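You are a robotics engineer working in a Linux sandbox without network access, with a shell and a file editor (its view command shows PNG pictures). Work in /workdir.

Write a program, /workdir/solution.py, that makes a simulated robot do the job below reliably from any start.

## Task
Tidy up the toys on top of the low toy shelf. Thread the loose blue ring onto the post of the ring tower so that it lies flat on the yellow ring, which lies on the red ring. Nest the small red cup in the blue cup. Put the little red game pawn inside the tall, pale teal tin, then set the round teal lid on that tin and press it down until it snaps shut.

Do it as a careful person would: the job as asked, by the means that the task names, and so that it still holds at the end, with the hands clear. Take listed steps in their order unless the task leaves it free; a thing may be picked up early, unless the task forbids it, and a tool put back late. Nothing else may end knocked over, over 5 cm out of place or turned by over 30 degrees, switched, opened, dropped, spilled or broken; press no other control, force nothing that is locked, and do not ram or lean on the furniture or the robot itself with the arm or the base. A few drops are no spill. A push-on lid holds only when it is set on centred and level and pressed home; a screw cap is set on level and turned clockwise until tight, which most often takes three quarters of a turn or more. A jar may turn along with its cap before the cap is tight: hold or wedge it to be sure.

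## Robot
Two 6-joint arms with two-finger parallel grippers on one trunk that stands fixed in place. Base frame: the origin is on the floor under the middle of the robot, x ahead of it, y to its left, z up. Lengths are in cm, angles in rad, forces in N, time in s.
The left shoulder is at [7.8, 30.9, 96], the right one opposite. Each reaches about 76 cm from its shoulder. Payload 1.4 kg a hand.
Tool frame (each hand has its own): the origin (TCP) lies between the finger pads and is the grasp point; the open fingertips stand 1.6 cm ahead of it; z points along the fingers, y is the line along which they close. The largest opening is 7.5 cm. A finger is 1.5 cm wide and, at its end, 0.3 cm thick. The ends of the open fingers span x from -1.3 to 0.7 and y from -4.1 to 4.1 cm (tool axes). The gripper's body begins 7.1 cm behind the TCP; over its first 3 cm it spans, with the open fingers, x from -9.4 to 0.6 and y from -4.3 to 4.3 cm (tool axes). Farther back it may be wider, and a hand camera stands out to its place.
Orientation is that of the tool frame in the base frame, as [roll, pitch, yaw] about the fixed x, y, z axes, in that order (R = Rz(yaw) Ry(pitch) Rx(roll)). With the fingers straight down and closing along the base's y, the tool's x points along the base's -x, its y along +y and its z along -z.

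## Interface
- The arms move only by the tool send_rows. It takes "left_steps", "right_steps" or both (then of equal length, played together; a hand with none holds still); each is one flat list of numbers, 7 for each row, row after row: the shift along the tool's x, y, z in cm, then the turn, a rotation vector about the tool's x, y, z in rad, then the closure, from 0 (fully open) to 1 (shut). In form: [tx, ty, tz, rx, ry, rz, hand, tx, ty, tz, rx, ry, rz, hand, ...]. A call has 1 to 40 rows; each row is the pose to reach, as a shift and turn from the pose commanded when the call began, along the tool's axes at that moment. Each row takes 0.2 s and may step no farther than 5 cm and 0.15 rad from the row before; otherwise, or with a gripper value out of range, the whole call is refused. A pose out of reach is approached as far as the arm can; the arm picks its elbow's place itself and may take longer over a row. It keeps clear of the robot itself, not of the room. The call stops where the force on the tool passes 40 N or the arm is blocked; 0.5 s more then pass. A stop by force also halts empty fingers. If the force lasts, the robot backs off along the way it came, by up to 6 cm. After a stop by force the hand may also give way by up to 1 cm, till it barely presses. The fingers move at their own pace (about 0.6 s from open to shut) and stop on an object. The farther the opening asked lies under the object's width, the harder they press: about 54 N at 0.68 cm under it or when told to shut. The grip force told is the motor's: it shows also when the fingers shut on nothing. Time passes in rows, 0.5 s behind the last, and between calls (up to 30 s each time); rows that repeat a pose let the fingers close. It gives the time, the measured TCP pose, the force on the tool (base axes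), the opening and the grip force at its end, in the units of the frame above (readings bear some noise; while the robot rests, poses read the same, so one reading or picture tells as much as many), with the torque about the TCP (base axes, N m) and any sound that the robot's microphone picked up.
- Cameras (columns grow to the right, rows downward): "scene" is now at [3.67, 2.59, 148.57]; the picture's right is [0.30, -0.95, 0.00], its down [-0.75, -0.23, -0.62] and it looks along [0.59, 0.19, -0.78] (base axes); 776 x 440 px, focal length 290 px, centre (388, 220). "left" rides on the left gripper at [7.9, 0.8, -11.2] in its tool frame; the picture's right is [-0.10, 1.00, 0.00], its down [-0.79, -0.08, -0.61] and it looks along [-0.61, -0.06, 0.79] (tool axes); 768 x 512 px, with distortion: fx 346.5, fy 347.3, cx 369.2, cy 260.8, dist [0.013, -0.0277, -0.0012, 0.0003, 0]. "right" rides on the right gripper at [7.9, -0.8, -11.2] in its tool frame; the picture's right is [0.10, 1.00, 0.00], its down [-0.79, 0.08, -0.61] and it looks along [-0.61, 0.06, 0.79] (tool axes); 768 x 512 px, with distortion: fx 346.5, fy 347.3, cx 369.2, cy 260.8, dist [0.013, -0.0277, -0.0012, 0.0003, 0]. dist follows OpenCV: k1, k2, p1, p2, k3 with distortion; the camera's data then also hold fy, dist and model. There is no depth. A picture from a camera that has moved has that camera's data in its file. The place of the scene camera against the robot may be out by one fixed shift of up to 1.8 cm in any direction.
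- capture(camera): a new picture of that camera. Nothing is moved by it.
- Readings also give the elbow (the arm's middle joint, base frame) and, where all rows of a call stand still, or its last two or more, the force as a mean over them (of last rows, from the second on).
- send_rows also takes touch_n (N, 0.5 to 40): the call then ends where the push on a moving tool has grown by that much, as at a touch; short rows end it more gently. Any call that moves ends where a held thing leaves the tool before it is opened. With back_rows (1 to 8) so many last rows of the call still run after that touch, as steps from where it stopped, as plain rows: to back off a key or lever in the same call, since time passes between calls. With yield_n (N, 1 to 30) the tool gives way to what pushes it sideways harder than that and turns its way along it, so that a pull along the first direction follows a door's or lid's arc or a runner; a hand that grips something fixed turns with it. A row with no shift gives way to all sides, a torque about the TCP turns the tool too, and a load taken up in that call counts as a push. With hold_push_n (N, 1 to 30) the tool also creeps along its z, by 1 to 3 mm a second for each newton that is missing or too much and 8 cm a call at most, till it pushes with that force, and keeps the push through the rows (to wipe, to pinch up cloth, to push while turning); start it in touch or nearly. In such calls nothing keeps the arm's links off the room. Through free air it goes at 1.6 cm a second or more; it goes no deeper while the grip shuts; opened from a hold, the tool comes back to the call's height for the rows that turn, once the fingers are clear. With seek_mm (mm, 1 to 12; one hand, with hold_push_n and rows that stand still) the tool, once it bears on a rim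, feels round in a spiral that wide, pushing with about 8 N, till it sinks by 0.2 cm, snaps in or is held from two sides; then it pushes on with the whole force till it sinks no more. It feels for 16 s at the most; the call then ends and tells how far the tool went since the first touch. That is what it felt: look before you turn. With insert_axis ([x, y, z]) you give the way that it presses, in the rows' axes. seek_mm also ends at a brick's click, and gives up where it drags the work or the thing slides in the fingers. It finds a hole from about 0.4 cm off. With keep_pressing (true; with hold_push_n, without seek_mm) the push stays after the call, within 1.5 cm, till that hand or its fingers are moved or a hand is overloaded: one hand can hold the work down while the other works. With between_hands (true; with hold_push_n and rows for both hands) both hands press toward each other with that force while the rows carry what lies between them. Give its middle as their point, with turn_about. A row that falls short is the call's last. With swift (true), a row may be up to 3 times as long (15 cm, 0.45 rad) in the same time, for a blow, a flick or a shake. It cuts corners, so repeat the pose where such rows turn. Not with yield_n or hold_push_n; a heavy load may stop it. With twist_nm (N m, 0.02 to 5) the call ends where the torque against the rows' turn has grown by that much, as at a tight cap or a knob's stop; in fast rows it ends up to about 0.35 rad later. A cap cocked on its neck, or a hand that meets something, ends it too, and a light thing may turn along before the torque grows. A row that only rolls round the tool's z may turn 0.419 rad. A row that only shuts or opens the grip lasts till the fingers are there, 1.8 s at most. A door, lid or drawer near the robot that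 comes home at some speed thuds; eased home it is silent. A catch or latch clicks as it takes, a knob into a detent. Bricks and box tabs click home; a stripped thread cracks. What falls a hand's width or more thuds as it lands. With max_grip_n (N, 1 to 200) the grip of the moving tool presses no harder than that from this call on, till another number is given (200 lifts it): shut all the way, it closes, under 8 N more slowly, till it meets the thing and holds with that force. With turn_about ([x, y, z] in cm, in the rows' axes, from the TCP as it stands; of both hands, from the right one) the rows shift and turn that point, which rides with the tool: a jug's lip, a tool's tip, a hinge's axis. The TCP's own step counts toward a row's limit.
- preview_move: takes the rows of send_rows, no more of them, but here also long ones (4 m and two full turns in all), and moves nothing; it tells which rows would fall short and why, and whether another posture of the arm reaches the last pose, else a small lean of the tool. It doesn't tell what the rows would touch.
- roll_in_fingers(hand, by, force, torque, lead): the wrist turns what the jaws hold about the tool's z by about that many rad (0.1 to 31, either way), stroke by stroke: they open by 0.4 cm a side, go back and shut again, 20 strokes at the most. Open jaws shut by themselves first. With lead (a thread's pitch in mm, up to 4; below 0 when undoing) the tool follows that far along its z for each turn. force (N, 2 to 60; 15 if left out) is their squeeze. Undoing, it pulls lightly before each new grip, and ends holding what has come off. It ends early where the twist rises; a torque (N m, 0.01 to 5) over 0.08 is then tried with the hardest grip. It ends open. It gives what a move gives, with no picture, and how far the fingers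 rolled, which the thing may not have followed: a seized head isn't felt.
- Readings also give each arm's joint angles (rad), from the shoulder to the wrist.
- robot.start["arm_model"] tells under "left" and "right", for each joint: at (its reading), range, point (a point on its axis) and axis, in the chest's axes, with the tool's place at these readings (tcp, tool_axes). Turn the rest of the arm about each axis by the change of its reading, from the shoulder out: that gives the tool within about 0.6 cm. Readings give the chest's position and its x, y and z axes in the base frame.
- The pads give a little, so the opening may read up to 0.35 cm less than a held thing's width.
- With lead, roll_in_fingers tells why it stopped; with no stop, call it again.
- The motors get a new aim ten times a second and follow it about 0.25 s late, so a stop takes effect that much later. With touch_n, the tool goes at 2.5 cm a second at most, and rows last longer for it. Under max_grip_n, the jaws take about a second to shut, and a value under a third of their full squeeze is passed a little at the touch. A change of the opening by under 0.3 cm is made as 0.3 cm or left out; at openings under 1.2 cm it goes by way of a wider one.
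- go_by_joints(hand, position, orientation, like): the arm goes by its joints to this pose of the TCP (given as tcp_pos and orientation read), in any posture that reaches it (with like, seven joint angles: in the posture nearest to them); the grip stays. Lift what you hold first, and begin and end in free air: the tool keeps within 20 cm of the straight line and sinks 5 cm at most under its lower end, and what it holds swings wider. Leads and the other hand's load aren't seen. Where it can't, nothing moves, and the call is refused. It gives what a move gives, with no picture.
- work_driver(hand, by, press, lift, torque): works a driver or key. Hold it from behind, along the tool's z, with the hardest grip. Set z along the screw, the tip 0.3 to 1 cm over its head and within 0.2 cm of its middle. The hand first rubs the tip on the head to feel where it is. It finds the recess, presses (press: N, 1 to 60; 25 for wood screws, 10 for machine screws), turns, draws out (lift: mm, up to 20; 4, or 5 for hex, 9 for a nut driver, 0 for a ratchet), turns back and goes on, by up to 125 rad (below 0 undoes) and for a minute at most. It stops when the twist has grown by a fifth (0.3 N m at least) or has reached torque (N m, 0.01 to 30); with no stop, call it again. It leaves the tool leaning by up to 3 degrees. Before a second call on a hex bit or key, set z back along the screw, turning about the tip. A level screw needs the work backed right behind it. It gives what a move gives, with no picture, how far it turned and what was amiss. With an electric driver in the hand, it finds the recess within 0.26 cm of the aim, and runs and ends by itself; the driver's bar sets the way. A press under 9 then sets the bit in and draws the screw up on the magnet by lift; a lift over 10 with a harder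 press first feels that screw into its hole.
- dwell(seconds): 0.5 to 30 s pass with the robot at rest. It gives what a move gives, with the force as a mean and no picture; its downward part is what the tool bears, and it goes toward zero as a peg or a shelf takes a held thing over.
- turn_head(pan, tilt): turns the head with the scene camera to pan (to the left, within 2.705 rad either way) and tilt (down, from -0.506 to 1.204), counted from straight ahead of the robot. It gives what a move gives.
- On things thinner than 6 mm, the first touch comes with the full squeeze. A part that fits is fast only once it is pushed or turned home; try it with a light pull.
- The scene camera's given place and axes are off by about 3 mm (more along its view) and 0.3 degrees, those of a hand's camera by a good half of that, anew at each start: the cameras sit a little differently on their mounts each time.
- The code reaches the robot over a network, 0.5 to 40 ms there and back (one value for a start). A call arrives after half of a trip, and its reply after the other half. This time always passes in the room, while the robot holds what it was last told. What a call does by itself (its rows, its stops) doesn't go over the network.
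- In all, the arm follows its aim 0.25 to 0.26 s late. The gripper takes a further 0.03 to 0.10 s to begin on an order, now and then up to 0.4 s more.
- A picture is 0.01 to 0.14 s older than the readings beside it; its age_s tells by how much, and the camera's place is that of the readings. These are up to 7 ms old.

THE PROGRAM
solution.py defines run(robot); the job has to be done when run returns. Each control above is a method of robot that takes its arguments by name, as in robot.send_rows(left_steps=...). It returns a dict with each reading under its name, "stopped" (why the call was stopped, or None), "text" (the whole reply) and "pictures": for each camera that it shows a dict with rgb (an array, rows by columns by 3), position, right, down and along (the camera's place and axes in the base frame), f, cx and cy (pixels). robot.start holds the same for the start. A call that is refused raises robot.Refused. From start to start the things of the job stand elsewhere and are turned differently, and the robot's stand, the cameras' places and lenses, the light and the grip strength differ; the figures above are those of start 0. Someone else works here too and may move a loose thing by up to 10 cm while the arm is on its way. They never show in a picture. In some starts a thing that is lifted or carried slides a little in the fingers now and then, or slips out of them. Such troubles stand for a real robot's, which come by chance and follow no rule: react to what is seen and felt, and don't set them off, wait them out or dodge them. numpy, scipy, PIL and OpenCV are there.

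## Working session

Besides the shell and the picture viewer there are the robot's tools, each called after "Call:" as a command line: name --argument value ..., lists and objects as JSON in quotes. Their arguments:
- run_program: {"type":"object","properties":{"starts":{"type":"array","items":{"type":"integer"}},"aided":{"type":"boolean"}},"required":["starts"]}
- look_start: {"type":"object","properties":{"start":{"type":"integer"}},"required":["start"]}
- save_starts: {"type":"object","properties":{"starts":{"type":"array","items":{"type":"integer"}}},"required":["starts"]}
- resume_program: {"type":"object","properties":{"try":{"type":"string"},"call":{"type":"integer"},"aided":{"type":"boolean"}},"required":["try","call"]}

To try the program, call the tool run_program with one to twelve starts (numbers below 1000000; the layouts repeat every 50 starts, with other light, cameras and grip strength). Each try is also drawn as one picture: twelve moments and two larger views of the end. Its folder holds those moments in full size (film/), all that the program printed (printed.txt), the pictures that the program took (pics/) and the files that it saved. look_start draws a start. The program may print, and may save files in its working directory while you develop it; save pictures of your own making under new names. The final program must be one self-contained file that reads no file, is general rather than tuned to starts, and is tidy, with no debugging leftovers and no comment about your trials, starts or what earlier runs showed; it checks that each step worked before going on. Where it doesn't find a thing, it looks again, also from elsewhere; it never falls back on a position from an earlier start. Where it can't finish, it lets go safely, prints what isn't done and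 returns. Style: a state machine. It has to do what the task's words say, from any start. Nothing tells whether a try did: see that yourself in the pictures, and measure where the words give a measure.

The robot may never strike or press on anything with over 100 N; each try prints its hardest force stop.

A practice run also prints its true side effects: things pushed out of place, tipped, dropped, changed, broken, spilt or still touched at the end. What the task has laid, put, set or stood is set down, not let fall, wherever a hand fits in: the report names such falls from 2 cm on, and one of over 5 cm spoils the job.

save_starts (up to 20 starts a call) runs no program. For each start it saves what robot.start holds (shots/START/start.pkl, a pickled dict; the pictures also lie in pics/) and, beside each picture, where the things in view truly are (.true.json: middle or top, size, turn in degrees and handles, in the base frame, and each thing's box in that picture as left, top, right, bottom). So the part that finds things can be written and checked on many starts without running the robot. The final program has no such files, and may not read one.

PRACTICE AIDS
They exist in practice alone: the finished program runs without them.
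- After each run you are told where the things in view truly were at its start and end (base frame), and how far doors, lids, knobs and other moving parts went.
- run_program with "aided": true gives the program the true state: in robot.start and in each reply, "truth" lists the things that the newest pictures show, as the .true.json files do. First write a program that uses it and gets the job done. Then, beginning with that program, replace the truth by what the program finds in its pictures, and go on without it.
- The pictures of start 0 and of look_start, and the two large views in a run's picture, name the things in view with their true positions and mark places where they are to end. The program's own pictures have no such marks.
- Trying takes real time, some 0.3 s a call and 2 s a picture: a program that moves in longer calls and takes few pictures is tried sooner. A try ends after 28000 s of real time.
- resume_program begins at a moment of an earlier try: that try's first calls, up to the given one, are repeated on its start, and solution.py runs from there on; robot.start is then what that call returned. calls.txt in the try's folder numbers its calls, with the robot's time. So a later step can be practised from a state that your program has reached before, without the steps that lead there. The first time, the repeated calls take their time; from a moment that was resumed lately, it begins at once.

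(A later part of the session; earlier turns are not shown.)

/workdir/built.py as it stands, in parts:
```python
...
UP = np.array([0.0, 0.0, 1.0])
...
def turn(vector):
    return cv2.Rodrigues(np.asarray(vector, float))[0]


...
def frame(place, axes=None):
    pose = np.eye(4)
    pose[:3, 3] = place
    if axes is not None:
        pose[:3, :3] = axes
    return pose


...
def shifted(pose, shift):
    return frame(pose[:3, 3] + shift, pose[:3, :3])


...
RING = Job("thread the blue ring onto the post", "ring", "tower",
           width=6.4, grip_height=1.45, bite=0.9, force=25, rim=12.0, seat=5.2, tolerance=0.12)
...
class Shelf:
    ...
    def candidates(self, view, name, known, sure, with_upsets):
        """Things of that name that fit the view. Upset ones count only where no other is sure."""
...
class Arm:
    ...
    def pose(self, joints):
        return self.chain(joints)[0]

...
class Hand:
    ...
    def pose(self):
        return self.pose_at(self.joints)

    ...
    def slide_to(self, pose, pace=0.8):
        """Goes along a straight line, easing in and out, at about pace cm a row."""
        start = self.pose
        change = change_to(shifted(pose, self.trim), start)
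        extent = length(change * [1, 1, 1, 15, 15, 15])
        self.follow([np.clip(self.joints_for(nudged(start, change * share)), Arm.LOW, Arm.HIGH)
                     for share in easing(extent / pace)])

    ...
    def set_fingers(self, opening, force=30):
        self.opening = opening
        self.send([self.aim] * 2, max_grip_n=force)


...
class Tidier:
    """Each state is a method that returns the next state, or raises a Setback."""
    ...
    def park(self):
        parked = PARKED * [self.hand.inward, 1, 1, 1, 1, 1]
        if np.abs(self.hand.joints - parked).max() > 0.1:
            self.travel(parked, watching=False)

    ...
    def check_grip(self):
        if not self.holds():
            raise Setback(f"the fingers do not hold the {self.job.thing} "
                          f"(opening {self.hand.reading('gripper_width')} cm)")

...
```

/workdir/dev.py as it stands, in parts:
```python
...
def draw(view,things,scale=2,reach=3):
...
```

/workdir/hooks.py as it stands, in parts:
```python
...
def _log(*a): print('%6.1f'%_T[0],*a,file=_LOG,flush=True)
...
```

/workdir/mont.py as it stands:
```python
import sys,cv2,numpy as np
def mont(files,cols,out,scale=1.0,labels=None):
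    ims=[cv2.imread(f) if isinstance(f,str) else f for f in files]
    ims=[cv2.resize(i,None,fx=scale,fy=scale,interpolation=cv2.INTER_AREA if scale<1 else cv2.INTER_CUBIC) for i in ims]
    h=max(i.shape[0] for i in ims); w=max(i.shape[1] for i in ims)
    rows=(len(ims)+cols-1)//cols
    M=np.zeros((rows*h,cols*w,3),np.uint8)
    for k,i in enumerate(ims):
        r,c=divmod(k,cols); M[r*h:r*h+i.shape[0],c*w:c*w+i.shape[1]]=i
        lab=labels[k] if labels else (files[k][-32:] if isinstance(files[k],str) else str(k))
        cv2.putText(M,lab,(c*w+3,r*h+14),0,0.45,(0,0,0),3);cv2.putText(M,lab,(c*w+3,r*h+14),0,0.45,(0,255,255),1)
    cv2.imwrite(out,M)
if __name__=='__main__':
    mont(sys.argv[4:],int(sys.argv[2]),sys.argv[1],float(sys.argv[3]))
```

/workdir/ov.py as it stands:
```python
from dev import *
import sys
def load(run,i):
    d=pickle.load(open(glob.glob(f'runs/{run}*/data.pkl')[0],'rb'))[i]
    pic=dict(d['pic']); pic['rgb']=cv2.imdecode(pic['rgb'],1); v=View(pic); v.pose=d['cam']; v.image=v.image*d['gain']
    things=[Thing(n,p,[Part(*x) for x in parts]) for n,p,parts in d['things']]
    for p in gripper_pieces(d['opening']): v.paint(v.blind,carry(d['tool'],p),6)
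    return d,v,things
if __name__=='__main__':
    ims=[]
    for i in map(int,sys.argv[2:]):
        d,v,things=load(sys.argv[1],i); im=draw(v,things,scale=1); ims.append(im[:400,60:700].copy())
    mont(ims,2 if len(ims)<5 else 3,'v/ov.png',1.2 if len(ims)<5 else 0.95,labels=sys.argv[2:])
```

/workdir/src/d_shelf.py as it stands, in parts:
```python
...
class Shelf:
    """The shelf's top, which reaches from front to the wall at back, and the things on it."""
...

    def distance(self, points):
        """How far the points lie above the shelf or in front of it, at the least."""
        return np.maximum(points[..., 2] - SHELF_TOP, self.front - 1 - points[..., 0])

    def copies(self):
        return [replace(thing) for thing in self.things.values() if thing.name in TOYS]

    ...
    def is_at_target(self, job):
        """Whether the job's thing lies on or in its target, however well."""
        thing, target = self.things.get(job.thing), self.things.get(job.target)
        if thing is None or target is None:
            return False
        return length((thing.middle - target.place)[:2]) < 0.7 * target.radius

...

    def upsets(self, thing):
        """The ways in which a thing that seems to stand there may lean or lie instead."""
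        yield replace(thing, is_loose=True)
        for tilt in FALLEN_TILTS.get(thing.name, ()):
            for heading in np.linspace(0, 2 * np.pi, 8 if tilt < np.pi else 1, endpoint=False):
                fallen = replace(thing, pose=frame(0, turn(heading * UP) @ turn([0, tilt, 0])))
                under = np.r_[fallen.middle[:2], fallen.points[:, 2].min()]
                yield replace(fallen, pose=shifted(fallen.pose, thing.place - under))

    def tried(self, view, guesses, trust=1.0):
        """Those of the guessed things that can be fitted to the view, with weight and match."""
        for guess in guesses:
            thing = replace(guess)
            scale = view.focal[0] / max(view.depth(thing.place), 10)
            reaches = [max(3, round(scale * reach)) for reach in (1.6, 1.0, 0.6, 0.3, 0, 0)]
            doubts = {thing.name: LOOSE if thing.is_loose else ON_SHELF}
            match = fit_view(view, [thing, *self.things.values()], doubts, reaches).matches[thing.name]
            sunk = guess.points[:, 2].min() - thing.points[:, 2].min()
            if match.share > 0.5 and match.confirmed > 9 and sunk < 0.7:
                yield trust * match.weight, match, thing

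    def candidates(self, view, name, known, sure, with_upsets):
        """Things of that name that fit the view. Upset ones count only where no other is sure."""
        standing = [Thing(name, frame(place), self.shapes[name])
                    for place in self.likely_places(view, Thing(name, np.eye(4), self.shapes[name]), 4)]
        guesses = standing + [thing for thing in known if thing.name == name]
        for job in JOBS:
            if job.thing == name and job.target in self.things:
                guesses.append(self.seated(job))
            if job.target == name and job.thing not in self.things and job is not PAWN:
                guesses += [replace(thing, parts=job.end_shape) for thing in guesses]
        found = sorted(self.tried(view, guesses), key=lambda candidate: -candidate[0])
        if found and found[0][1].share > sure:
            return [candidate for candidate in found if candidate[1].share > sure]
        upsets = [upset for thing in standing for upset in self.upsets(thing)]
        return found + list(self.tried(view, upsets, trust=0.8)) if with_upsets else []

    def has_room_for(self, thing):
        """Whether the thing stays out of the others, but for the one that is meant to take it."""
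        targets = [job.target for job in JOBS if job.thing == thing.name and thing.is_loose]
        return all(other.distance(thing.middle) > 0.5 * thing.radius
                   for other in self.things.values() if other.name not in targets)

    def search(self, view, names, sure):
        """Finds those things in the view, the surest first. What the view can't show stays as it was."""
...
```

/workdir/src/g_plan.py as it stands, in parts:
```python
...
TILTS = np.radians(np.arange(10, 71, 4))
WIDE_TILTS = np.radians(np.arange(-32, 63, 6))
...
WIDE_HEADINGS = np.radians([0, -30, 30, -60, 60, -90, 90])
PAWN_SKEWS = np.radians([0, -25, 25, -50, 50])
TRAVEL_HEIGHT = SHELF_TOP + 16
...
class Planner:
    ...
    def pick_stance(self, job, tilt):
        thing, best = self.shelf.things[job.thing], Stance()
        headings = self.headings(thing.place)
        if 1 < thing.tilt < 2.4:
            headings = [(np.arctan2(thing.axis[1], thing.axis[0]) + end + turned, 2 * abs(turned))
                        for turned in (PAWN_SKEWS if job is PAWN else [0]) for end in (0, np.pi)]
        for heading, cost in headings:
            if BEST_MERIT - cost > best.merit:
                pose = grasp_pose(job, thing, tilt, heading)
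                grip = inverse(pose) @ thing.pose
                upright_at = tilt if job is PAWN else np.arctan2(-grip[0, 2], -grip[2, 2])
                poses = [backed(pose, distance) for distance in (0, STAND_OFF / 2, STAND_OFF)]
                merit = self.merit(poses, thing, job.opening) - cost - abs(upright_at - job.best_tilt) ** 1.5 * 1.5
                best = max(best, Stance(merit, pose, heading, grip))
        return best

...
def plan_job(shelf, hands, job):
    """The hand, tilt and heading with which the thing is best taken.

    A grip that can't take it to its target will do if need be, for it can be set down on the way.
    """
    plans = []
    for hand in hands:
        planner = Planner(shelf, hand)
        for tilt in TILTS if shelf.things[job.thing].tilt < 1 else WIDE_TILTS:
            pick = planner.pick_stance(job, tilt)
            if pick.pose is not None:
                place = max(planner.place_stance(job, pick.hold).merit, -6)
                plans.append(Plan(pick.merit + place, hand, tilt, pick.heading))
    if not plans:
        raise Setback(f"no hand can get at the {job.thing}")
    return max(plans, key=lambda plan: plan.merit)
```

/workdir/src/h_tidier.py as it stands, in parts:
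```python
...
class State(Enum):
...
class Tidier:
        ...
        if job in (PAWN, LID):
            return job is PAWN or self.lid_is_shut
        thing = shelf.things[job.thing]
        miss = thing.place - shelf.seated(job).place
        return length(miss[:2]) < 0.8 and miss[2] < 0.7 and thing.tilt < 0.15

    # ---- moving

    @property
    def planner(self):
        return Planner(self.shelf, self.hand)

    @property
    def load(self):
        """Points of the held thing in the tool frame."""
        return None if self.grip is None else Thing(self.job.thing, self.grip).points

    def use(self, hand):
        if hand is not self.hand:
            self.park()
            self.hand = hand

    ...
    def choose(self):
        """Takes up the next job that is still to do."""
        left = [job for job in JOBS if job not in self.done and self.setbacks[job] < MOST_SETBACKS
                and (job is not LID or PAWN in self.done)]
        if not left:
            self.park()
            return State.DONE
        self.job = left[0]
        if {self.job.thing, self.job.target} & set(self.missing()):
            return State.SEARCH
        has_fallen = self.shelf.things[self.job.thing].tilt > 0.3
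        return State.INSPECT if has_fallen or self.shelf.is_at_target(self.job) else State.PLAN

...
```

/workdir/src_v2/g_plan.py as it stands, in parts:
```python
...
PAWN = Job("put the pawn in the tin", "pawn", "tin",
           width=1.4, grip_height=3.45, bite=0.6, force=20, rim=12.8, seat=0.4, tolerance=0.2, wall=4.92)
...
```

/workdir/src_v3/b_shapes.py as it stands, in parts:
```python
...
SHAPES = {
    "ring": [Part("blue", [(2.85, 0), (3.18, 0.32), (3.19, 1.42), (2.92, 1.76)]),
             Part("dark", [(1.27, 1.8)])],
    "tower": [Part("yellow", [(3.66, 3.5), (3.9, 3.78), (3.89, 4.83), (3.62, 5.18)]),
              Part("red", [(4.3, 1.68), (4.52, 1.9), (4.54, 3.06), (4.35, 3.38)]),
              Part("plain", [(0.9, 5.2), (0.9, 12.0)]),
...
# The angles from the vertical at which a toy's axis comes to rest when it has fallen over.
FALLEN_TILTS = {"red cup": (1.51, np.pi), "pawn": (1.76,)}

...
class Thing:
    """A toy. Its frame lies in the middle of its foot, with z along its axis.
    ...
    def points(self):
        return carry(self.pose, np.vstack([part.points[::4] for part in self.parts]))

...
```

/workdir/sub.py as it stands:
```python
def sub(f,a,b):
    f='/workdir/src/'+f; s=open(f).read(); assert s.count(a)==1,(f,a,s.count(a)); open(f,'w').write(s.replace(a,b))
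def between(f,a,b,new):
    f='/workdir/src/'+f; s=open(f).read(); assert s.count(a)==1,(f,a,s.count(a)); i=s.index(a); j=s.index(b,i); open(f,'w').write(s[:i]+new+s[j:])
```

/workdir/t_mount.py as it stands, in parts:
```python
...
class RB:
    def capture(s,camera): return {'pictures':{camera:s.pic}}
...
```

```bash
cd /workdir && cat dev.py | head -60; for s in 3 5 16; do sed -n '/DROPPED ring/,/SEARCH -> not/p' runs/026_start$s/log.txt | grep -E "look|head" | cut -c1-170; done; ls runs/026_start3/pics | head -50 | tr '\n' ' '
```

```text
import glob,json,pickle,sys
src=''.join(open(f).read() for f in sorted(glob.glob('/workdir/src/*.py')))
open('/workdir/built.py','w').write(src)
from built import *
from mont import mont
np.set_printoptions(precision=2,suppress=True,linewidth=170)
NAMES={('tower ring',6.4):'ring',('tower ring',7.8):'tower',('stacking cup',5.2):'red cup',('stacking cup',6.0):'blue cup',('game pawn',2.6):'pawn',('tea caddy',10.0):'tin',('tea caddy lid',10.4):'lid'}
def truth_things(lst):
    T={}
    for t in lst:
        n=NAMES.get((t['name'],t['size'][0]))
        if n and 'centre' in t: T[n]=np.array([*t['centre'][:2],70. if n=='tower' else t['foot_top_z'][0]])
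    return T
def shot_truth(s):
    T={}
    for c in ('scene','left','right'): T.update(truth_things(json.load(open(f'/workdir/shots/{s}/pics/000_{c}.true.json'))['things']))
    return T
def shot(s): return pickle.load(open(f'/workdir/shots/{s}/start.pkl','rb'))
def rdpose(rd,k): return frame(rd[k+'_tcp_pos'],Rotation.from_euler('xyz',rd[k+'_orientation']).as_matrix())
def draw(view,things,scale=2,reach=3):
    im=cv2.resize(np.clip(view.image[...,::-1],0,255).astype(np.uint8),None,fx=scale,fy=scale,interpolation=cv2.INTER_CUBIC)
    P=lambda p:tuple(np.round((p+0.5)*scale-0.5).astype(int).tolist())
    cs,_=cv2.findContours(cv2.resize(view.blind,None,fx=scale,fy=scale),cv2.RETR_LIST,cv2.CHAIN_APPROX_SIMPLE); cv2.drawContours(im,cs,-1,(255,0,255),1)
    for t in things:
        pts,nor,off=measure(view,t,things,reach)[:3]
        for p,o in zip(view.project(pts),off):
            cv2.circle(im,P(p),1,(0,0,255) if not np.isfinite(o) else (0,255,0) if abs(o)<1 else (0,255,255),-1)
    return im
  57.9   stance merit 3.8 head -8 height 5.2
  73.5   head plant[55.2, 56.4] tin[62.9, -4.7] tower[57.2, 22.4] pawn[42.3, -9.1] blue cup[51.0, -9.5] lid[60.5, -21.6] red cup[65.2, 6.6]
  75.0   head plant[55.2, 56.4] tin[62.9, -4.7] tower[57.2, 22.4] pawn[42.3, -9.1] blue cup[51.0, -9.5] lid[60.5, -21.6] red cup[65.2, 6.6]
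  76.7   head plant[55.2, 56.4] tin[62.9, -4.7] tower[57.2, 22.4] pawn[42.3, -9.1] blue cup[51.0, -9.5] lid[60.5, -21.6] red cup[65.2, 6.6]
  82.8   look 8 left d [ 0.29  0.21 -0.08] [0.3 0.1 0. ] tin:121/157 tower:42/45 pawn:32/35 blue cup:61/65 lid:55/62 red cup:40/51
  85.7   look 9 left d [-0.07 -0.09  0.08] [-0.6  0.1 -0. ] tin:151/177 tower:140/191 blue cup:31/35 lid:30/33 red cup:33/45
  89.9   look 10 left d [ 0.02  0.13 -0.3 ] [ 0.8 -0.1  0. ] tin:145/170 blue cup:32/33 lid:68/73
  95.9   look 11 left d [ 0.02 -0.03  0.32] [-0.4  0.1 -0. ] tower:111/122
 105.4   look 12 right d [ 0.09  0.02 -0.37] [ 0.6  0.2 -0.2] tin:88/99 blue cup:25/27 lid:88/93
  55.1   stance merit 3.6 head -8 height 5.2
  70.8   head plant[59.4, 55.7] tin[63.2, -8.0] tower[62.4, 21.9] pawn[47.4, -16.5] blue cup[46.0, 5.4] red cup[68.1, 4.2] lid[65.1, -22.3]
  72.3   head plant[59.4, 55.7] tin[63.2, -8.0] tower[62.4, 21.9] pawn[47.4, -16.5] blue cup[46.0, 5.4] red cup[68.1, 4.2] lid[65.1, -22.3]
  73.9   head plant[59.4, 55.7] tin[63.2, -8.0] tower[62.4, 21.9] pawn[47.4, -16.5] blue cup[46.0, 5.4] red cup[68.1, 4.2] lid[65.1, -22.3]
  80.2   look 8 left d [-0.03  0.09  0.07] [ 0.1 -0.2  0.1] tin:100/123 tower:80/90 pawn:41/44 red cup:40/50 lid:38/40
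  82.9   look 9 left d [ 0.12 -0.04  0.22] [-0.3 -0.1  0. ] tin:136/154 tower:146/173 blue cup:25/26 red cup:33/41 lid:33/35
  93.3   look 10 right d [ 0.02 -0.49 -0.35] [ 0.1  0.3 -0. ] tin:129/145 tower:60/101 blue cup:9/10 red cup:12/16 lid:86/92
 104.4   look 11 left d [ 0.14 -0.06 -0.08] [-0.3  0.1 -0. ] tower:119/133
 114.8   look 12 right d [-0.11 -0.01 -0.14] [0.4 0.2 0. ] tin:90/99 lid:87/92
  70.0   stance merit 3.5 head -19 height 5.2
  85.5   head plant[49.2, 51.5] tin[56.2, -11.0] tower[48.7, 15.1] pawn[46.1, -19.8] lid[51.9, -28.9] blue cup[44.1, -5.4] red cup[60.0, 2.1]
  87.0   head plant[49.2, 51.5] tin[56.2, -11.0] tower[48.7, 15.1] pawn[46.1, -19.8] lid[51.9, -28.9] blue cup[44.1, -5.4] red cup[60.0, 2.1]
  88.7   head plant[49.2, 51.5] tin[56.2, -11.0] tower[48.7, 15.1] pawn[46.1, -19.8] lid[51.9, -28.9] blue cup[44.1, -5.4] red cup[60.0, 2.1]
  97.0   look 12 left d [-0.09 -0.24  0.01] [ 0.1  0.3 -0.1] tin:95/117 tower:6/7 pawn:32/39 lid:58/64 blue cup:70/77 red cup:42/50
  99.8   look 13 left d [ 0.17 -0.05  0.29] [-0.4 -0.2  0.4] tin:135/166 tower:164/195 lid:14/16 blue cup:56/62 red cup:27/34
 103.9   look 14 left d [-0.18  0.19 -0.57] [0.5 0.2 0. ] tin:137/166 pawn:38/42 lid:62/67 red cup:31/34
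 110.5   look 15 left d [0. 0. 0.] [0. 0. 0.] 
 124.6   look 16 right d [ 0.06 -0.36 -0.78] [0.7 0.4 0.1] tin:110/124 pawn:14/16 lid:89/93
000_left.json 000_left.png 000_right.json 000_right.png 000_scene.json 000_scene.png 010_scene.json 010_scene.png 013_left.json 013_left.png 017_right.json 017_right.png 023_left.json 023_left.png 025_left.json 025_left.png 027_left.json 027_left.png 030_left.json 030_left.png 033_left.json 033_left.png 036_left.json 036_left.png 040_scene.json 040_scene.png 048_scene.json 048_scene.png 050_scene.json 050_scene.png 052_scene.json 052_scene.png 055_left.json 055_left.png 057_left.json 057_left.png 060_left.json 060_left.png 063_left.json 063_left.png 068_right.json 068_right.png 073_scene.json 073_scene.png 075_scene.json 075_scene.png 077_scene.json 077_scene.png 079_right.json 079_right.png 
```

```bash
cd /workdir && cat > /tmp/m.py <<'E'
import sys; sys.path.insert(0,'/workdir')
from ov import *
ims=[]
for r,i in (('026_start3',9),('026_start5',9),('026_start16',13)):
    d,v,th=load(r,i); im=draw(v,th,scale=1); ims.append(im[:400,100:700].copy())
for r in ('026_start3','026_start5','026_start16'):
    fs=sorted(glob.glob(f'runs/{r}/pics/*_scene.png')); im=cv2.imread(fs[3]); ims.append(cv2.resize(im[80:280,200:500],None,fx=2,fy=2))
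mont(ims,3,'v/ov.png',0.9)
E
python /tmp/m.py
```

```text
(no output)
```

View /workdir/v/ov.png

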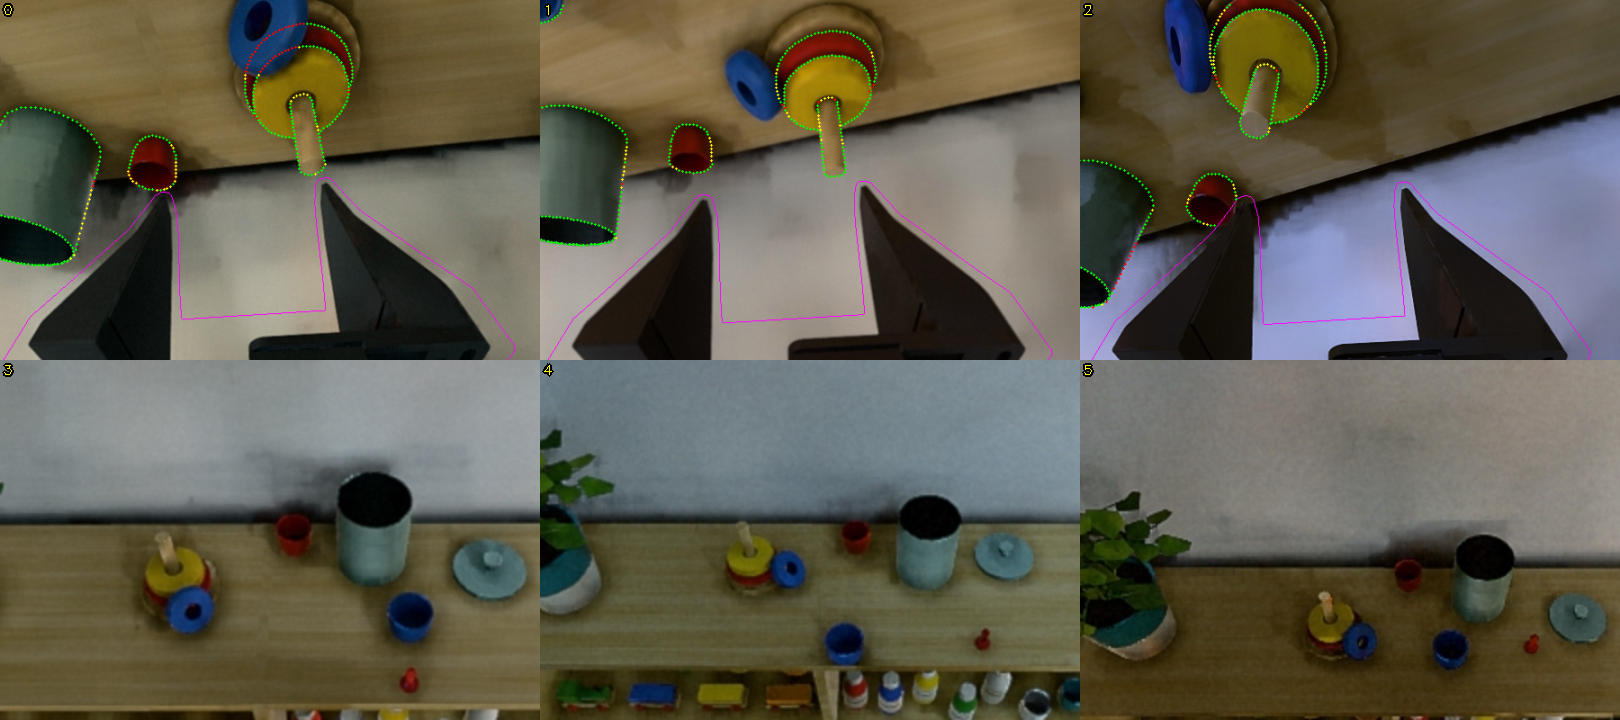

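```bash
cd /workdir && cp -r src src_v4 && cat > /tmp/e.py <<'E'
import sys; sys.path.insert(0,'/workdir')
from sub import *
sub('src/b_shapes.py','FALLEN_TILTS = {"red cup": (1.51, np.pi), "pawn": (1.76,)}','FALLEN_TILTS = {"red cup": (1.51, np.pi), "pawn": (1.76,), "ring": (np.pi / 2,)}')
sub('src/b_shapes.py','''    @property
    def middle(self):''','''    @property
    def has_fallen(self):
        return self.tilt > 0.3

    @property
    def middle(self):''')
sub('src/b_shapes.py','''    def distance(self, points):''','''    def tipped(self, tilt, heading, spot):
        """A copy that leans by tilt toward the heading and rests with its middle over the spot."""
        copy = replace(self, pose=frame(0, turn(heading * UP) @ turn([0, tilt, 0])))
        copy.pose[:3, 3] = spot - np.r_[copy.middle[:2], copy.points[:, 2].min()]
        return copy

    def distance(self, points):''')
between('src/d_shelf.py','    def upsets(self, thing):','    def tried(','''    def upsets(self, name, standing):
        """The ways in which a toy that seems to stand at those places may lean or lie instead."""
        for thing in standing:
            yield replace(thing, is_loose=True)
            for tilt in FALLEN_TILTS.get(name, ()):
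                for heading in np.linspace(0, 2 * np.pi, 8 if tilt < np.pi else 1, endpoint=False):
                    yield thing.tipped(tilt, heading, thing.place)
        if name == "ring":
            yield from self.propped(Thing(name, np.eye(4), is_loose=True))

    def propped(self, thing):
        """The ways in which a flat thing may lean against one of the others."""
        for other in self.copies():
            for heading in np.linspace(0, 2 * np.pi, 16, endpoint=False):
                away = turn(heading * UP)[:, 0]
                leaning = thing.tipped(1.0, heading, other.place + away * (other.radius + thing.radius))
                leaning.pose[:3, 3] -= away * other.distance(leaning.points).min()
                yield leaning

''')
sub('src/d_shelf.py','''        upsets = [upset for thing in standing for upset in self.upsets(thing)]
        return found + list(self.tried(view, upsets, trust=0.8)) if with_upsets else []''','''        return found + list(self.tried(view, self.upsets(name, standing), trust=0.8)) if with_upsets else []''')
sub('src/g_plan.py','PAWN_SKEWS = ','SKEWS = ')
sub('src/g_plan.py','''        if 1 < thing.tilt < 2.4:''','''        if thing.has_fallen and thing.tilt < 2.4:''')
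sub('src/g_plan.py','''for turned in (PAWN_SKEWS if job is PAWN else [0]) for end''','''for turned in SKEWS for end''')
sub('src/g_plan.py','''TILTS if shelf.things[job.thing].tilt < 1 else WIDE_TILTS''','''WIDE_TILTS if shelf.things[job.thing].has_fallen else TILTS''')
sub('src/h_tidier.py','''        has_fallen = self.shelf.things[self.job.thing].tilt > 0.3
        return State.INSPECT if has_fallen or self.shelf.is_at_target(self.job) else State.PLAN''','''        is_upset = self.shelf.things[self.job.thing].has_fallen or self.shelf.is_at_target(self.job)
        return State.INSPECT if is_upset else State.PLAN''')
E
cat sub.py; python /tmp/e.py; cat > t_prop.py <<'E'
from ov import *
import time
ims=[]
for r,idx in (('026_start3',(8,9,10)),('026_start5',(8,9,10)),('026_start16',(12,13,14))):
  for i in idx:
    d,v,th=load(r,i); sh=Shelf.__new__(Shelf); sh.back=d['back']; sh.front=sh.back-31; sh.things={t.name:t for t in th}; sh.shapes=dict(SHAPES)
    t0=time.time(); sh.search(v,['ring'],0.8); x=sh.things.get('ring')
    print(r,i,'%.1fs'%(time.time()-t0),x and (x.middle-sh.things['tower'].place,np.degrees(x.tilt).round(),x.axis),'true',d['truth']['ring']-d['truth']['tower'])
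    ims.append(draw(v,list(sh.things.values()),scale=1)[:400,60:700].copy())
mont(ims,3,'v/ov.png',0.8)
E
python t_prop.py
```

```text
def sub(f,a,b):
    f='/workdir/src/'+f; s=open(f).read(); assert s.count(a)==1,(f,a,s.count(a)); open(f,'w').write(s.replace(a,b))
def between(f,a,b,new):
    f='/workdir/src/'+f; s=open(f).read(); assert s.count(a)==1,(f,a,s.count(a)); i=s.index(a); j=s.index(b,i); open(f,'w').write(s[:i]+new+s[j:])
026_start3 8 0.1s None true [-5.3 -2.5 -1.2 68. ]
026_start3 9 0.1s None true [-5.3 -2.5 -1.2 68. ]
026_start3 10 0.1s None true [-5.3 -2.5 -1.2 68. ]
026_start5 8 0.2s None true [-1.8 -6.4 -0.9 47. ]
026_start5 9 0.1s None true [-1.8 -6.4 -0.9 47. ]
026_start5 10 0.1s None true [-1.8 -6.4 -0.9 47. ]
026_start16 12 0.1s None true [-3.3 -5.1 -0.9 59. ]
026_start16 13 0.1s None true [-3.3 -5.1 -0.9 59. ]
026_start16 14 0.1s None true [-3.3 -5.1 -0.9 59. ]Traceback (most recent call last):
  File "/tmp/e.py", line 3, in <module>
    sub('src/b_shapes.py','FALLEN_TILTS = {"red cup": (1.51, np.pi), "pawn": (1.76,)}','FALLEN_TILTS = {"red cup": (1.51, np.pi), "pawn": (1.76,), "ring": (np.pi / 2,)}')
    ~~~^^^^^^^^^^^^^^^^^^^^^^^^^^^^^^^^^^^^^^^^^^^^^^^^^^^^^^^^^^^^^^^^^^^^^^^^^^^^^^^^^^^^^^^^^^^^^^^^^^^^^^^^^^^^^^^^^^^^^^^^^^^^^^^^^^^^^^^^^^^^^^^^^^^^^^^^^^^^^^^^^^^
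  File "/workdir/sub.py", line 2, in sub
    f='/workdir/src/'+f; s=open(f).read(); assert s.count(a)==1,(f,a,s.count(a)); open(f,'w').write(s.replace(a,b))
                           ~~~~^^^
FileNotFoundError: [Errno 2] No such file or directory: '/workdir/src/src/b_shapes.py'
```

```bash
cd /workdir && sed -i "s#'src/#'#" /tmp/e.py && python /tmp/e.py && python t_prop.py
```

```text
026_start3 8 0.1s None true [-5.3 -2.5 -1.2 68. ]
026_start3 9 0.1s None true [-5.3 -2.5 -1.2 68. ]
026_start3 10 0.1s None true [-5.3 -2.5 -1.2 68. ]
026_start5 8 1.1s (array([-2.04, -6.39,  3.04]), np.float64(48.0), array([-0.19, -0.72,  0.66])) true [-1.8 -6.4 -0.9 47. ]
026_start5 9 0.1s None true [-1.8 -6.4 -0.9 47. ]
026_start5 10 1.0s (array([-1.82, -6.1 ,  2.84]), np.float64(51.0), array([-0.19, -0.75,  0.63])) true [-1.8 -6.4 -0.9 47. ]
026_start16 12 0.1s None true [-3.3 -5.1 -0.9 59. ]
026_start16 13 0.1s None true [-3.3 -5.1 -0.9 59. ]
026_start16 14 1.0s None true [-3.3 -5.1 -0.9 59. ]
```

```bash
cd /workdir && cat > /tmp/d.py <<'E'
import sys; sys.path.insert(0,'/workdir')
from ov import *
for r,idx in (('026_start3',(8,9,10)),('026_start5',(8,9,10)),('026_start16',(12,13,14))):
  for i in idx:
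    d,v,th=load(r,i); sh=Shelf.__new__(Shelf); sh.back=d['back']; sh.front=sh.back-31; sh.things={t.name:t for t in th}; sh.shapes=dict(SHAPES)
    print(r,i,[(round(w),m.expected,round(m.share,2),(t.middle-sh.things['tower'].place).round(1).tolist(),round(np.degrees(t.tilt))) for w,m,t in sh.candidates(v,'ring',[],0.8,False)])
    u=sorted(sh.tried(v,sh.upsets('ring',[])),key=lambda c:-c[0])[:3]
    print('     ',[(round(w),m.expected,round(m.share,2),(t.middle-sh.things['tower'].place).round(1).tolist(),round(np.degrees(t.tilt))) for w,m,t in u])
E
python /tmp/d.py
```

```text
026_start3 8 [(21, 22, np.float64(0.98), [-4.5, -35.1, 0.9], 0)]
      []
026_start3 9 [(9, 11, np.float64(0.91), [-4.7, -35.4, 0.9], 0)]
      [(74, 78, np.float64(0.97), [-5.2, -2.5, 3.1], 67), (73, 78, np.float64(0.97), [-5.2, -2.5, 3.0], 66)]
026_start3 10 [(21, 25, np.float64(0.93), [-4.6, -33.4, 0.9], 0)]
      []
026_start5 8 []
      [(43, 47, np.float64(0.96), [-2.0, -6.4, 3.0], 48), (39, 48, np.float64(0.91), [-1.1, -6.3, 2.2], 48)]
026_start5 9 [(24, 25, np.float64(0.97), [-15.3, -18.8, 0.9], 0)]
      [(60, 71, np.float64(0.92), [-1.5, -6.5, 2.5], 47), (58, 72, np.float64(0.9), [-1.9, -6.4, 3.0], 48)]
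026_start5 10 []
      [(75, 81, np.float64(0.96), [-1.8, -6.1, 2.8], 51), (72, 81, np.float64(0.94), [-1.8, -6.0, 2.8], 52)]
026_start16 12 [(26, 29, np.float64(0.95), [-3.7, -22.6, 0.9], 0)]
      []
026_start16 13 [(18, 25, np.float64(0.86), [-4.2, -23.6, 0.9], 0)]
      [(77, 80, np.float64(0.98), [-3.4, -5.1, 3.2], 59), (76, 79, np.float64(0.98), [-3.3, -5.3, 2.9], 59)]
026_start16 14 []
      []
```

```bash
cd /workdir && python - <<'E'
from sub import *
sub('d_shelf.py','if match.share > 0.5 and match.confirmed > 9 and sunk < 0.7:','if match.share > 0.5 and match.confirmed > 9 and sunk < 0.7 and self.has_room_for(thing):')
E
python t_prop.py; cat > ringdrop.py <<'E'

# ---- development: lets the ring fall by the tower's flank, and stops after the ring's job
import random
_RD={'n':1}
_lower=Tidier.lower
def _lower2(s):
    if s.job is RING and _RD['n']:
        _RD['n']-=1; h=s.hand; a=np.pi+random.uniform(-1.9,1.9); r=random.uniform(4.6,6.0)
        h.slide_to(shifted(h.pose,[r*np.cos(a),r*np.sin(a),-2])); h.set_fingers(7.5); s.robot.dwell(seconds=3)
        _TRUTH.pop('ring',None); s.robot.capture(camera='scene'); _log('   ! DROPPED',_TRUTH.get('ring',0)-_TRUTH['tower']); s.check_grip()
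    return _lower(s)
Tidier.lower=_lower2
_choose=Tidier.choose
def _choose2(s):
    if RING in s.done or s.setbacks[RING]>5: s.park(); return State.DONE
    return _choose(s)
Tidier.choose=_choose2
E
./mk.sh hooks.py ringdrop.py
```

```text
026_start3 8 1.2s None true [-5.3 -2.5 -1.2 68. ]
026_start3 9 1.1s (array([-5.25, -2.53,  3.13]), np.float64(67.0), array([-0.7 , -0.6 ,  0.39])) true [-5.3 -2.5 -1.2 68. ]
026_start3 10 0.8s None true [-5.3 -2.5 -1.2 68. ]
026_start5 8 1.1s (array([-2.04, -6.39,  3.04]), np.float64(48.0), array([-0.19, -0.72,  0.66])) true [-1.8 -6.4 -0.9 47. ]
026_start5 9 1.1s (array([-1.45, -6.54,  2.51]), np.float64(47.0), array([-0.19, -0.71,  0.68])) true [-1.8 -6.4 -0.9 47. ]
026_start5 10 1.0s (array([-1.82, -6.1 ,  2.84]), np.float64(51.0), array([-0.19, -0.75,  0.63])) true [-1.8 -6.4 -0.9 47. ]
026_start16 12 1.1s None true [-3.3 -5.1 -0.9 59. ]
026_start16 13 1.1s (array([-3.37, -5.1 ,  3.2 ]), np.float64(59.0), array([-0.48, -0.72,  0.51])) true [-3.3 -5.1 -0.9 59. ]
026_start16 14 1.0s None true [-3.3 -5.1 -0.9 59. ]
1815 solution.py
```

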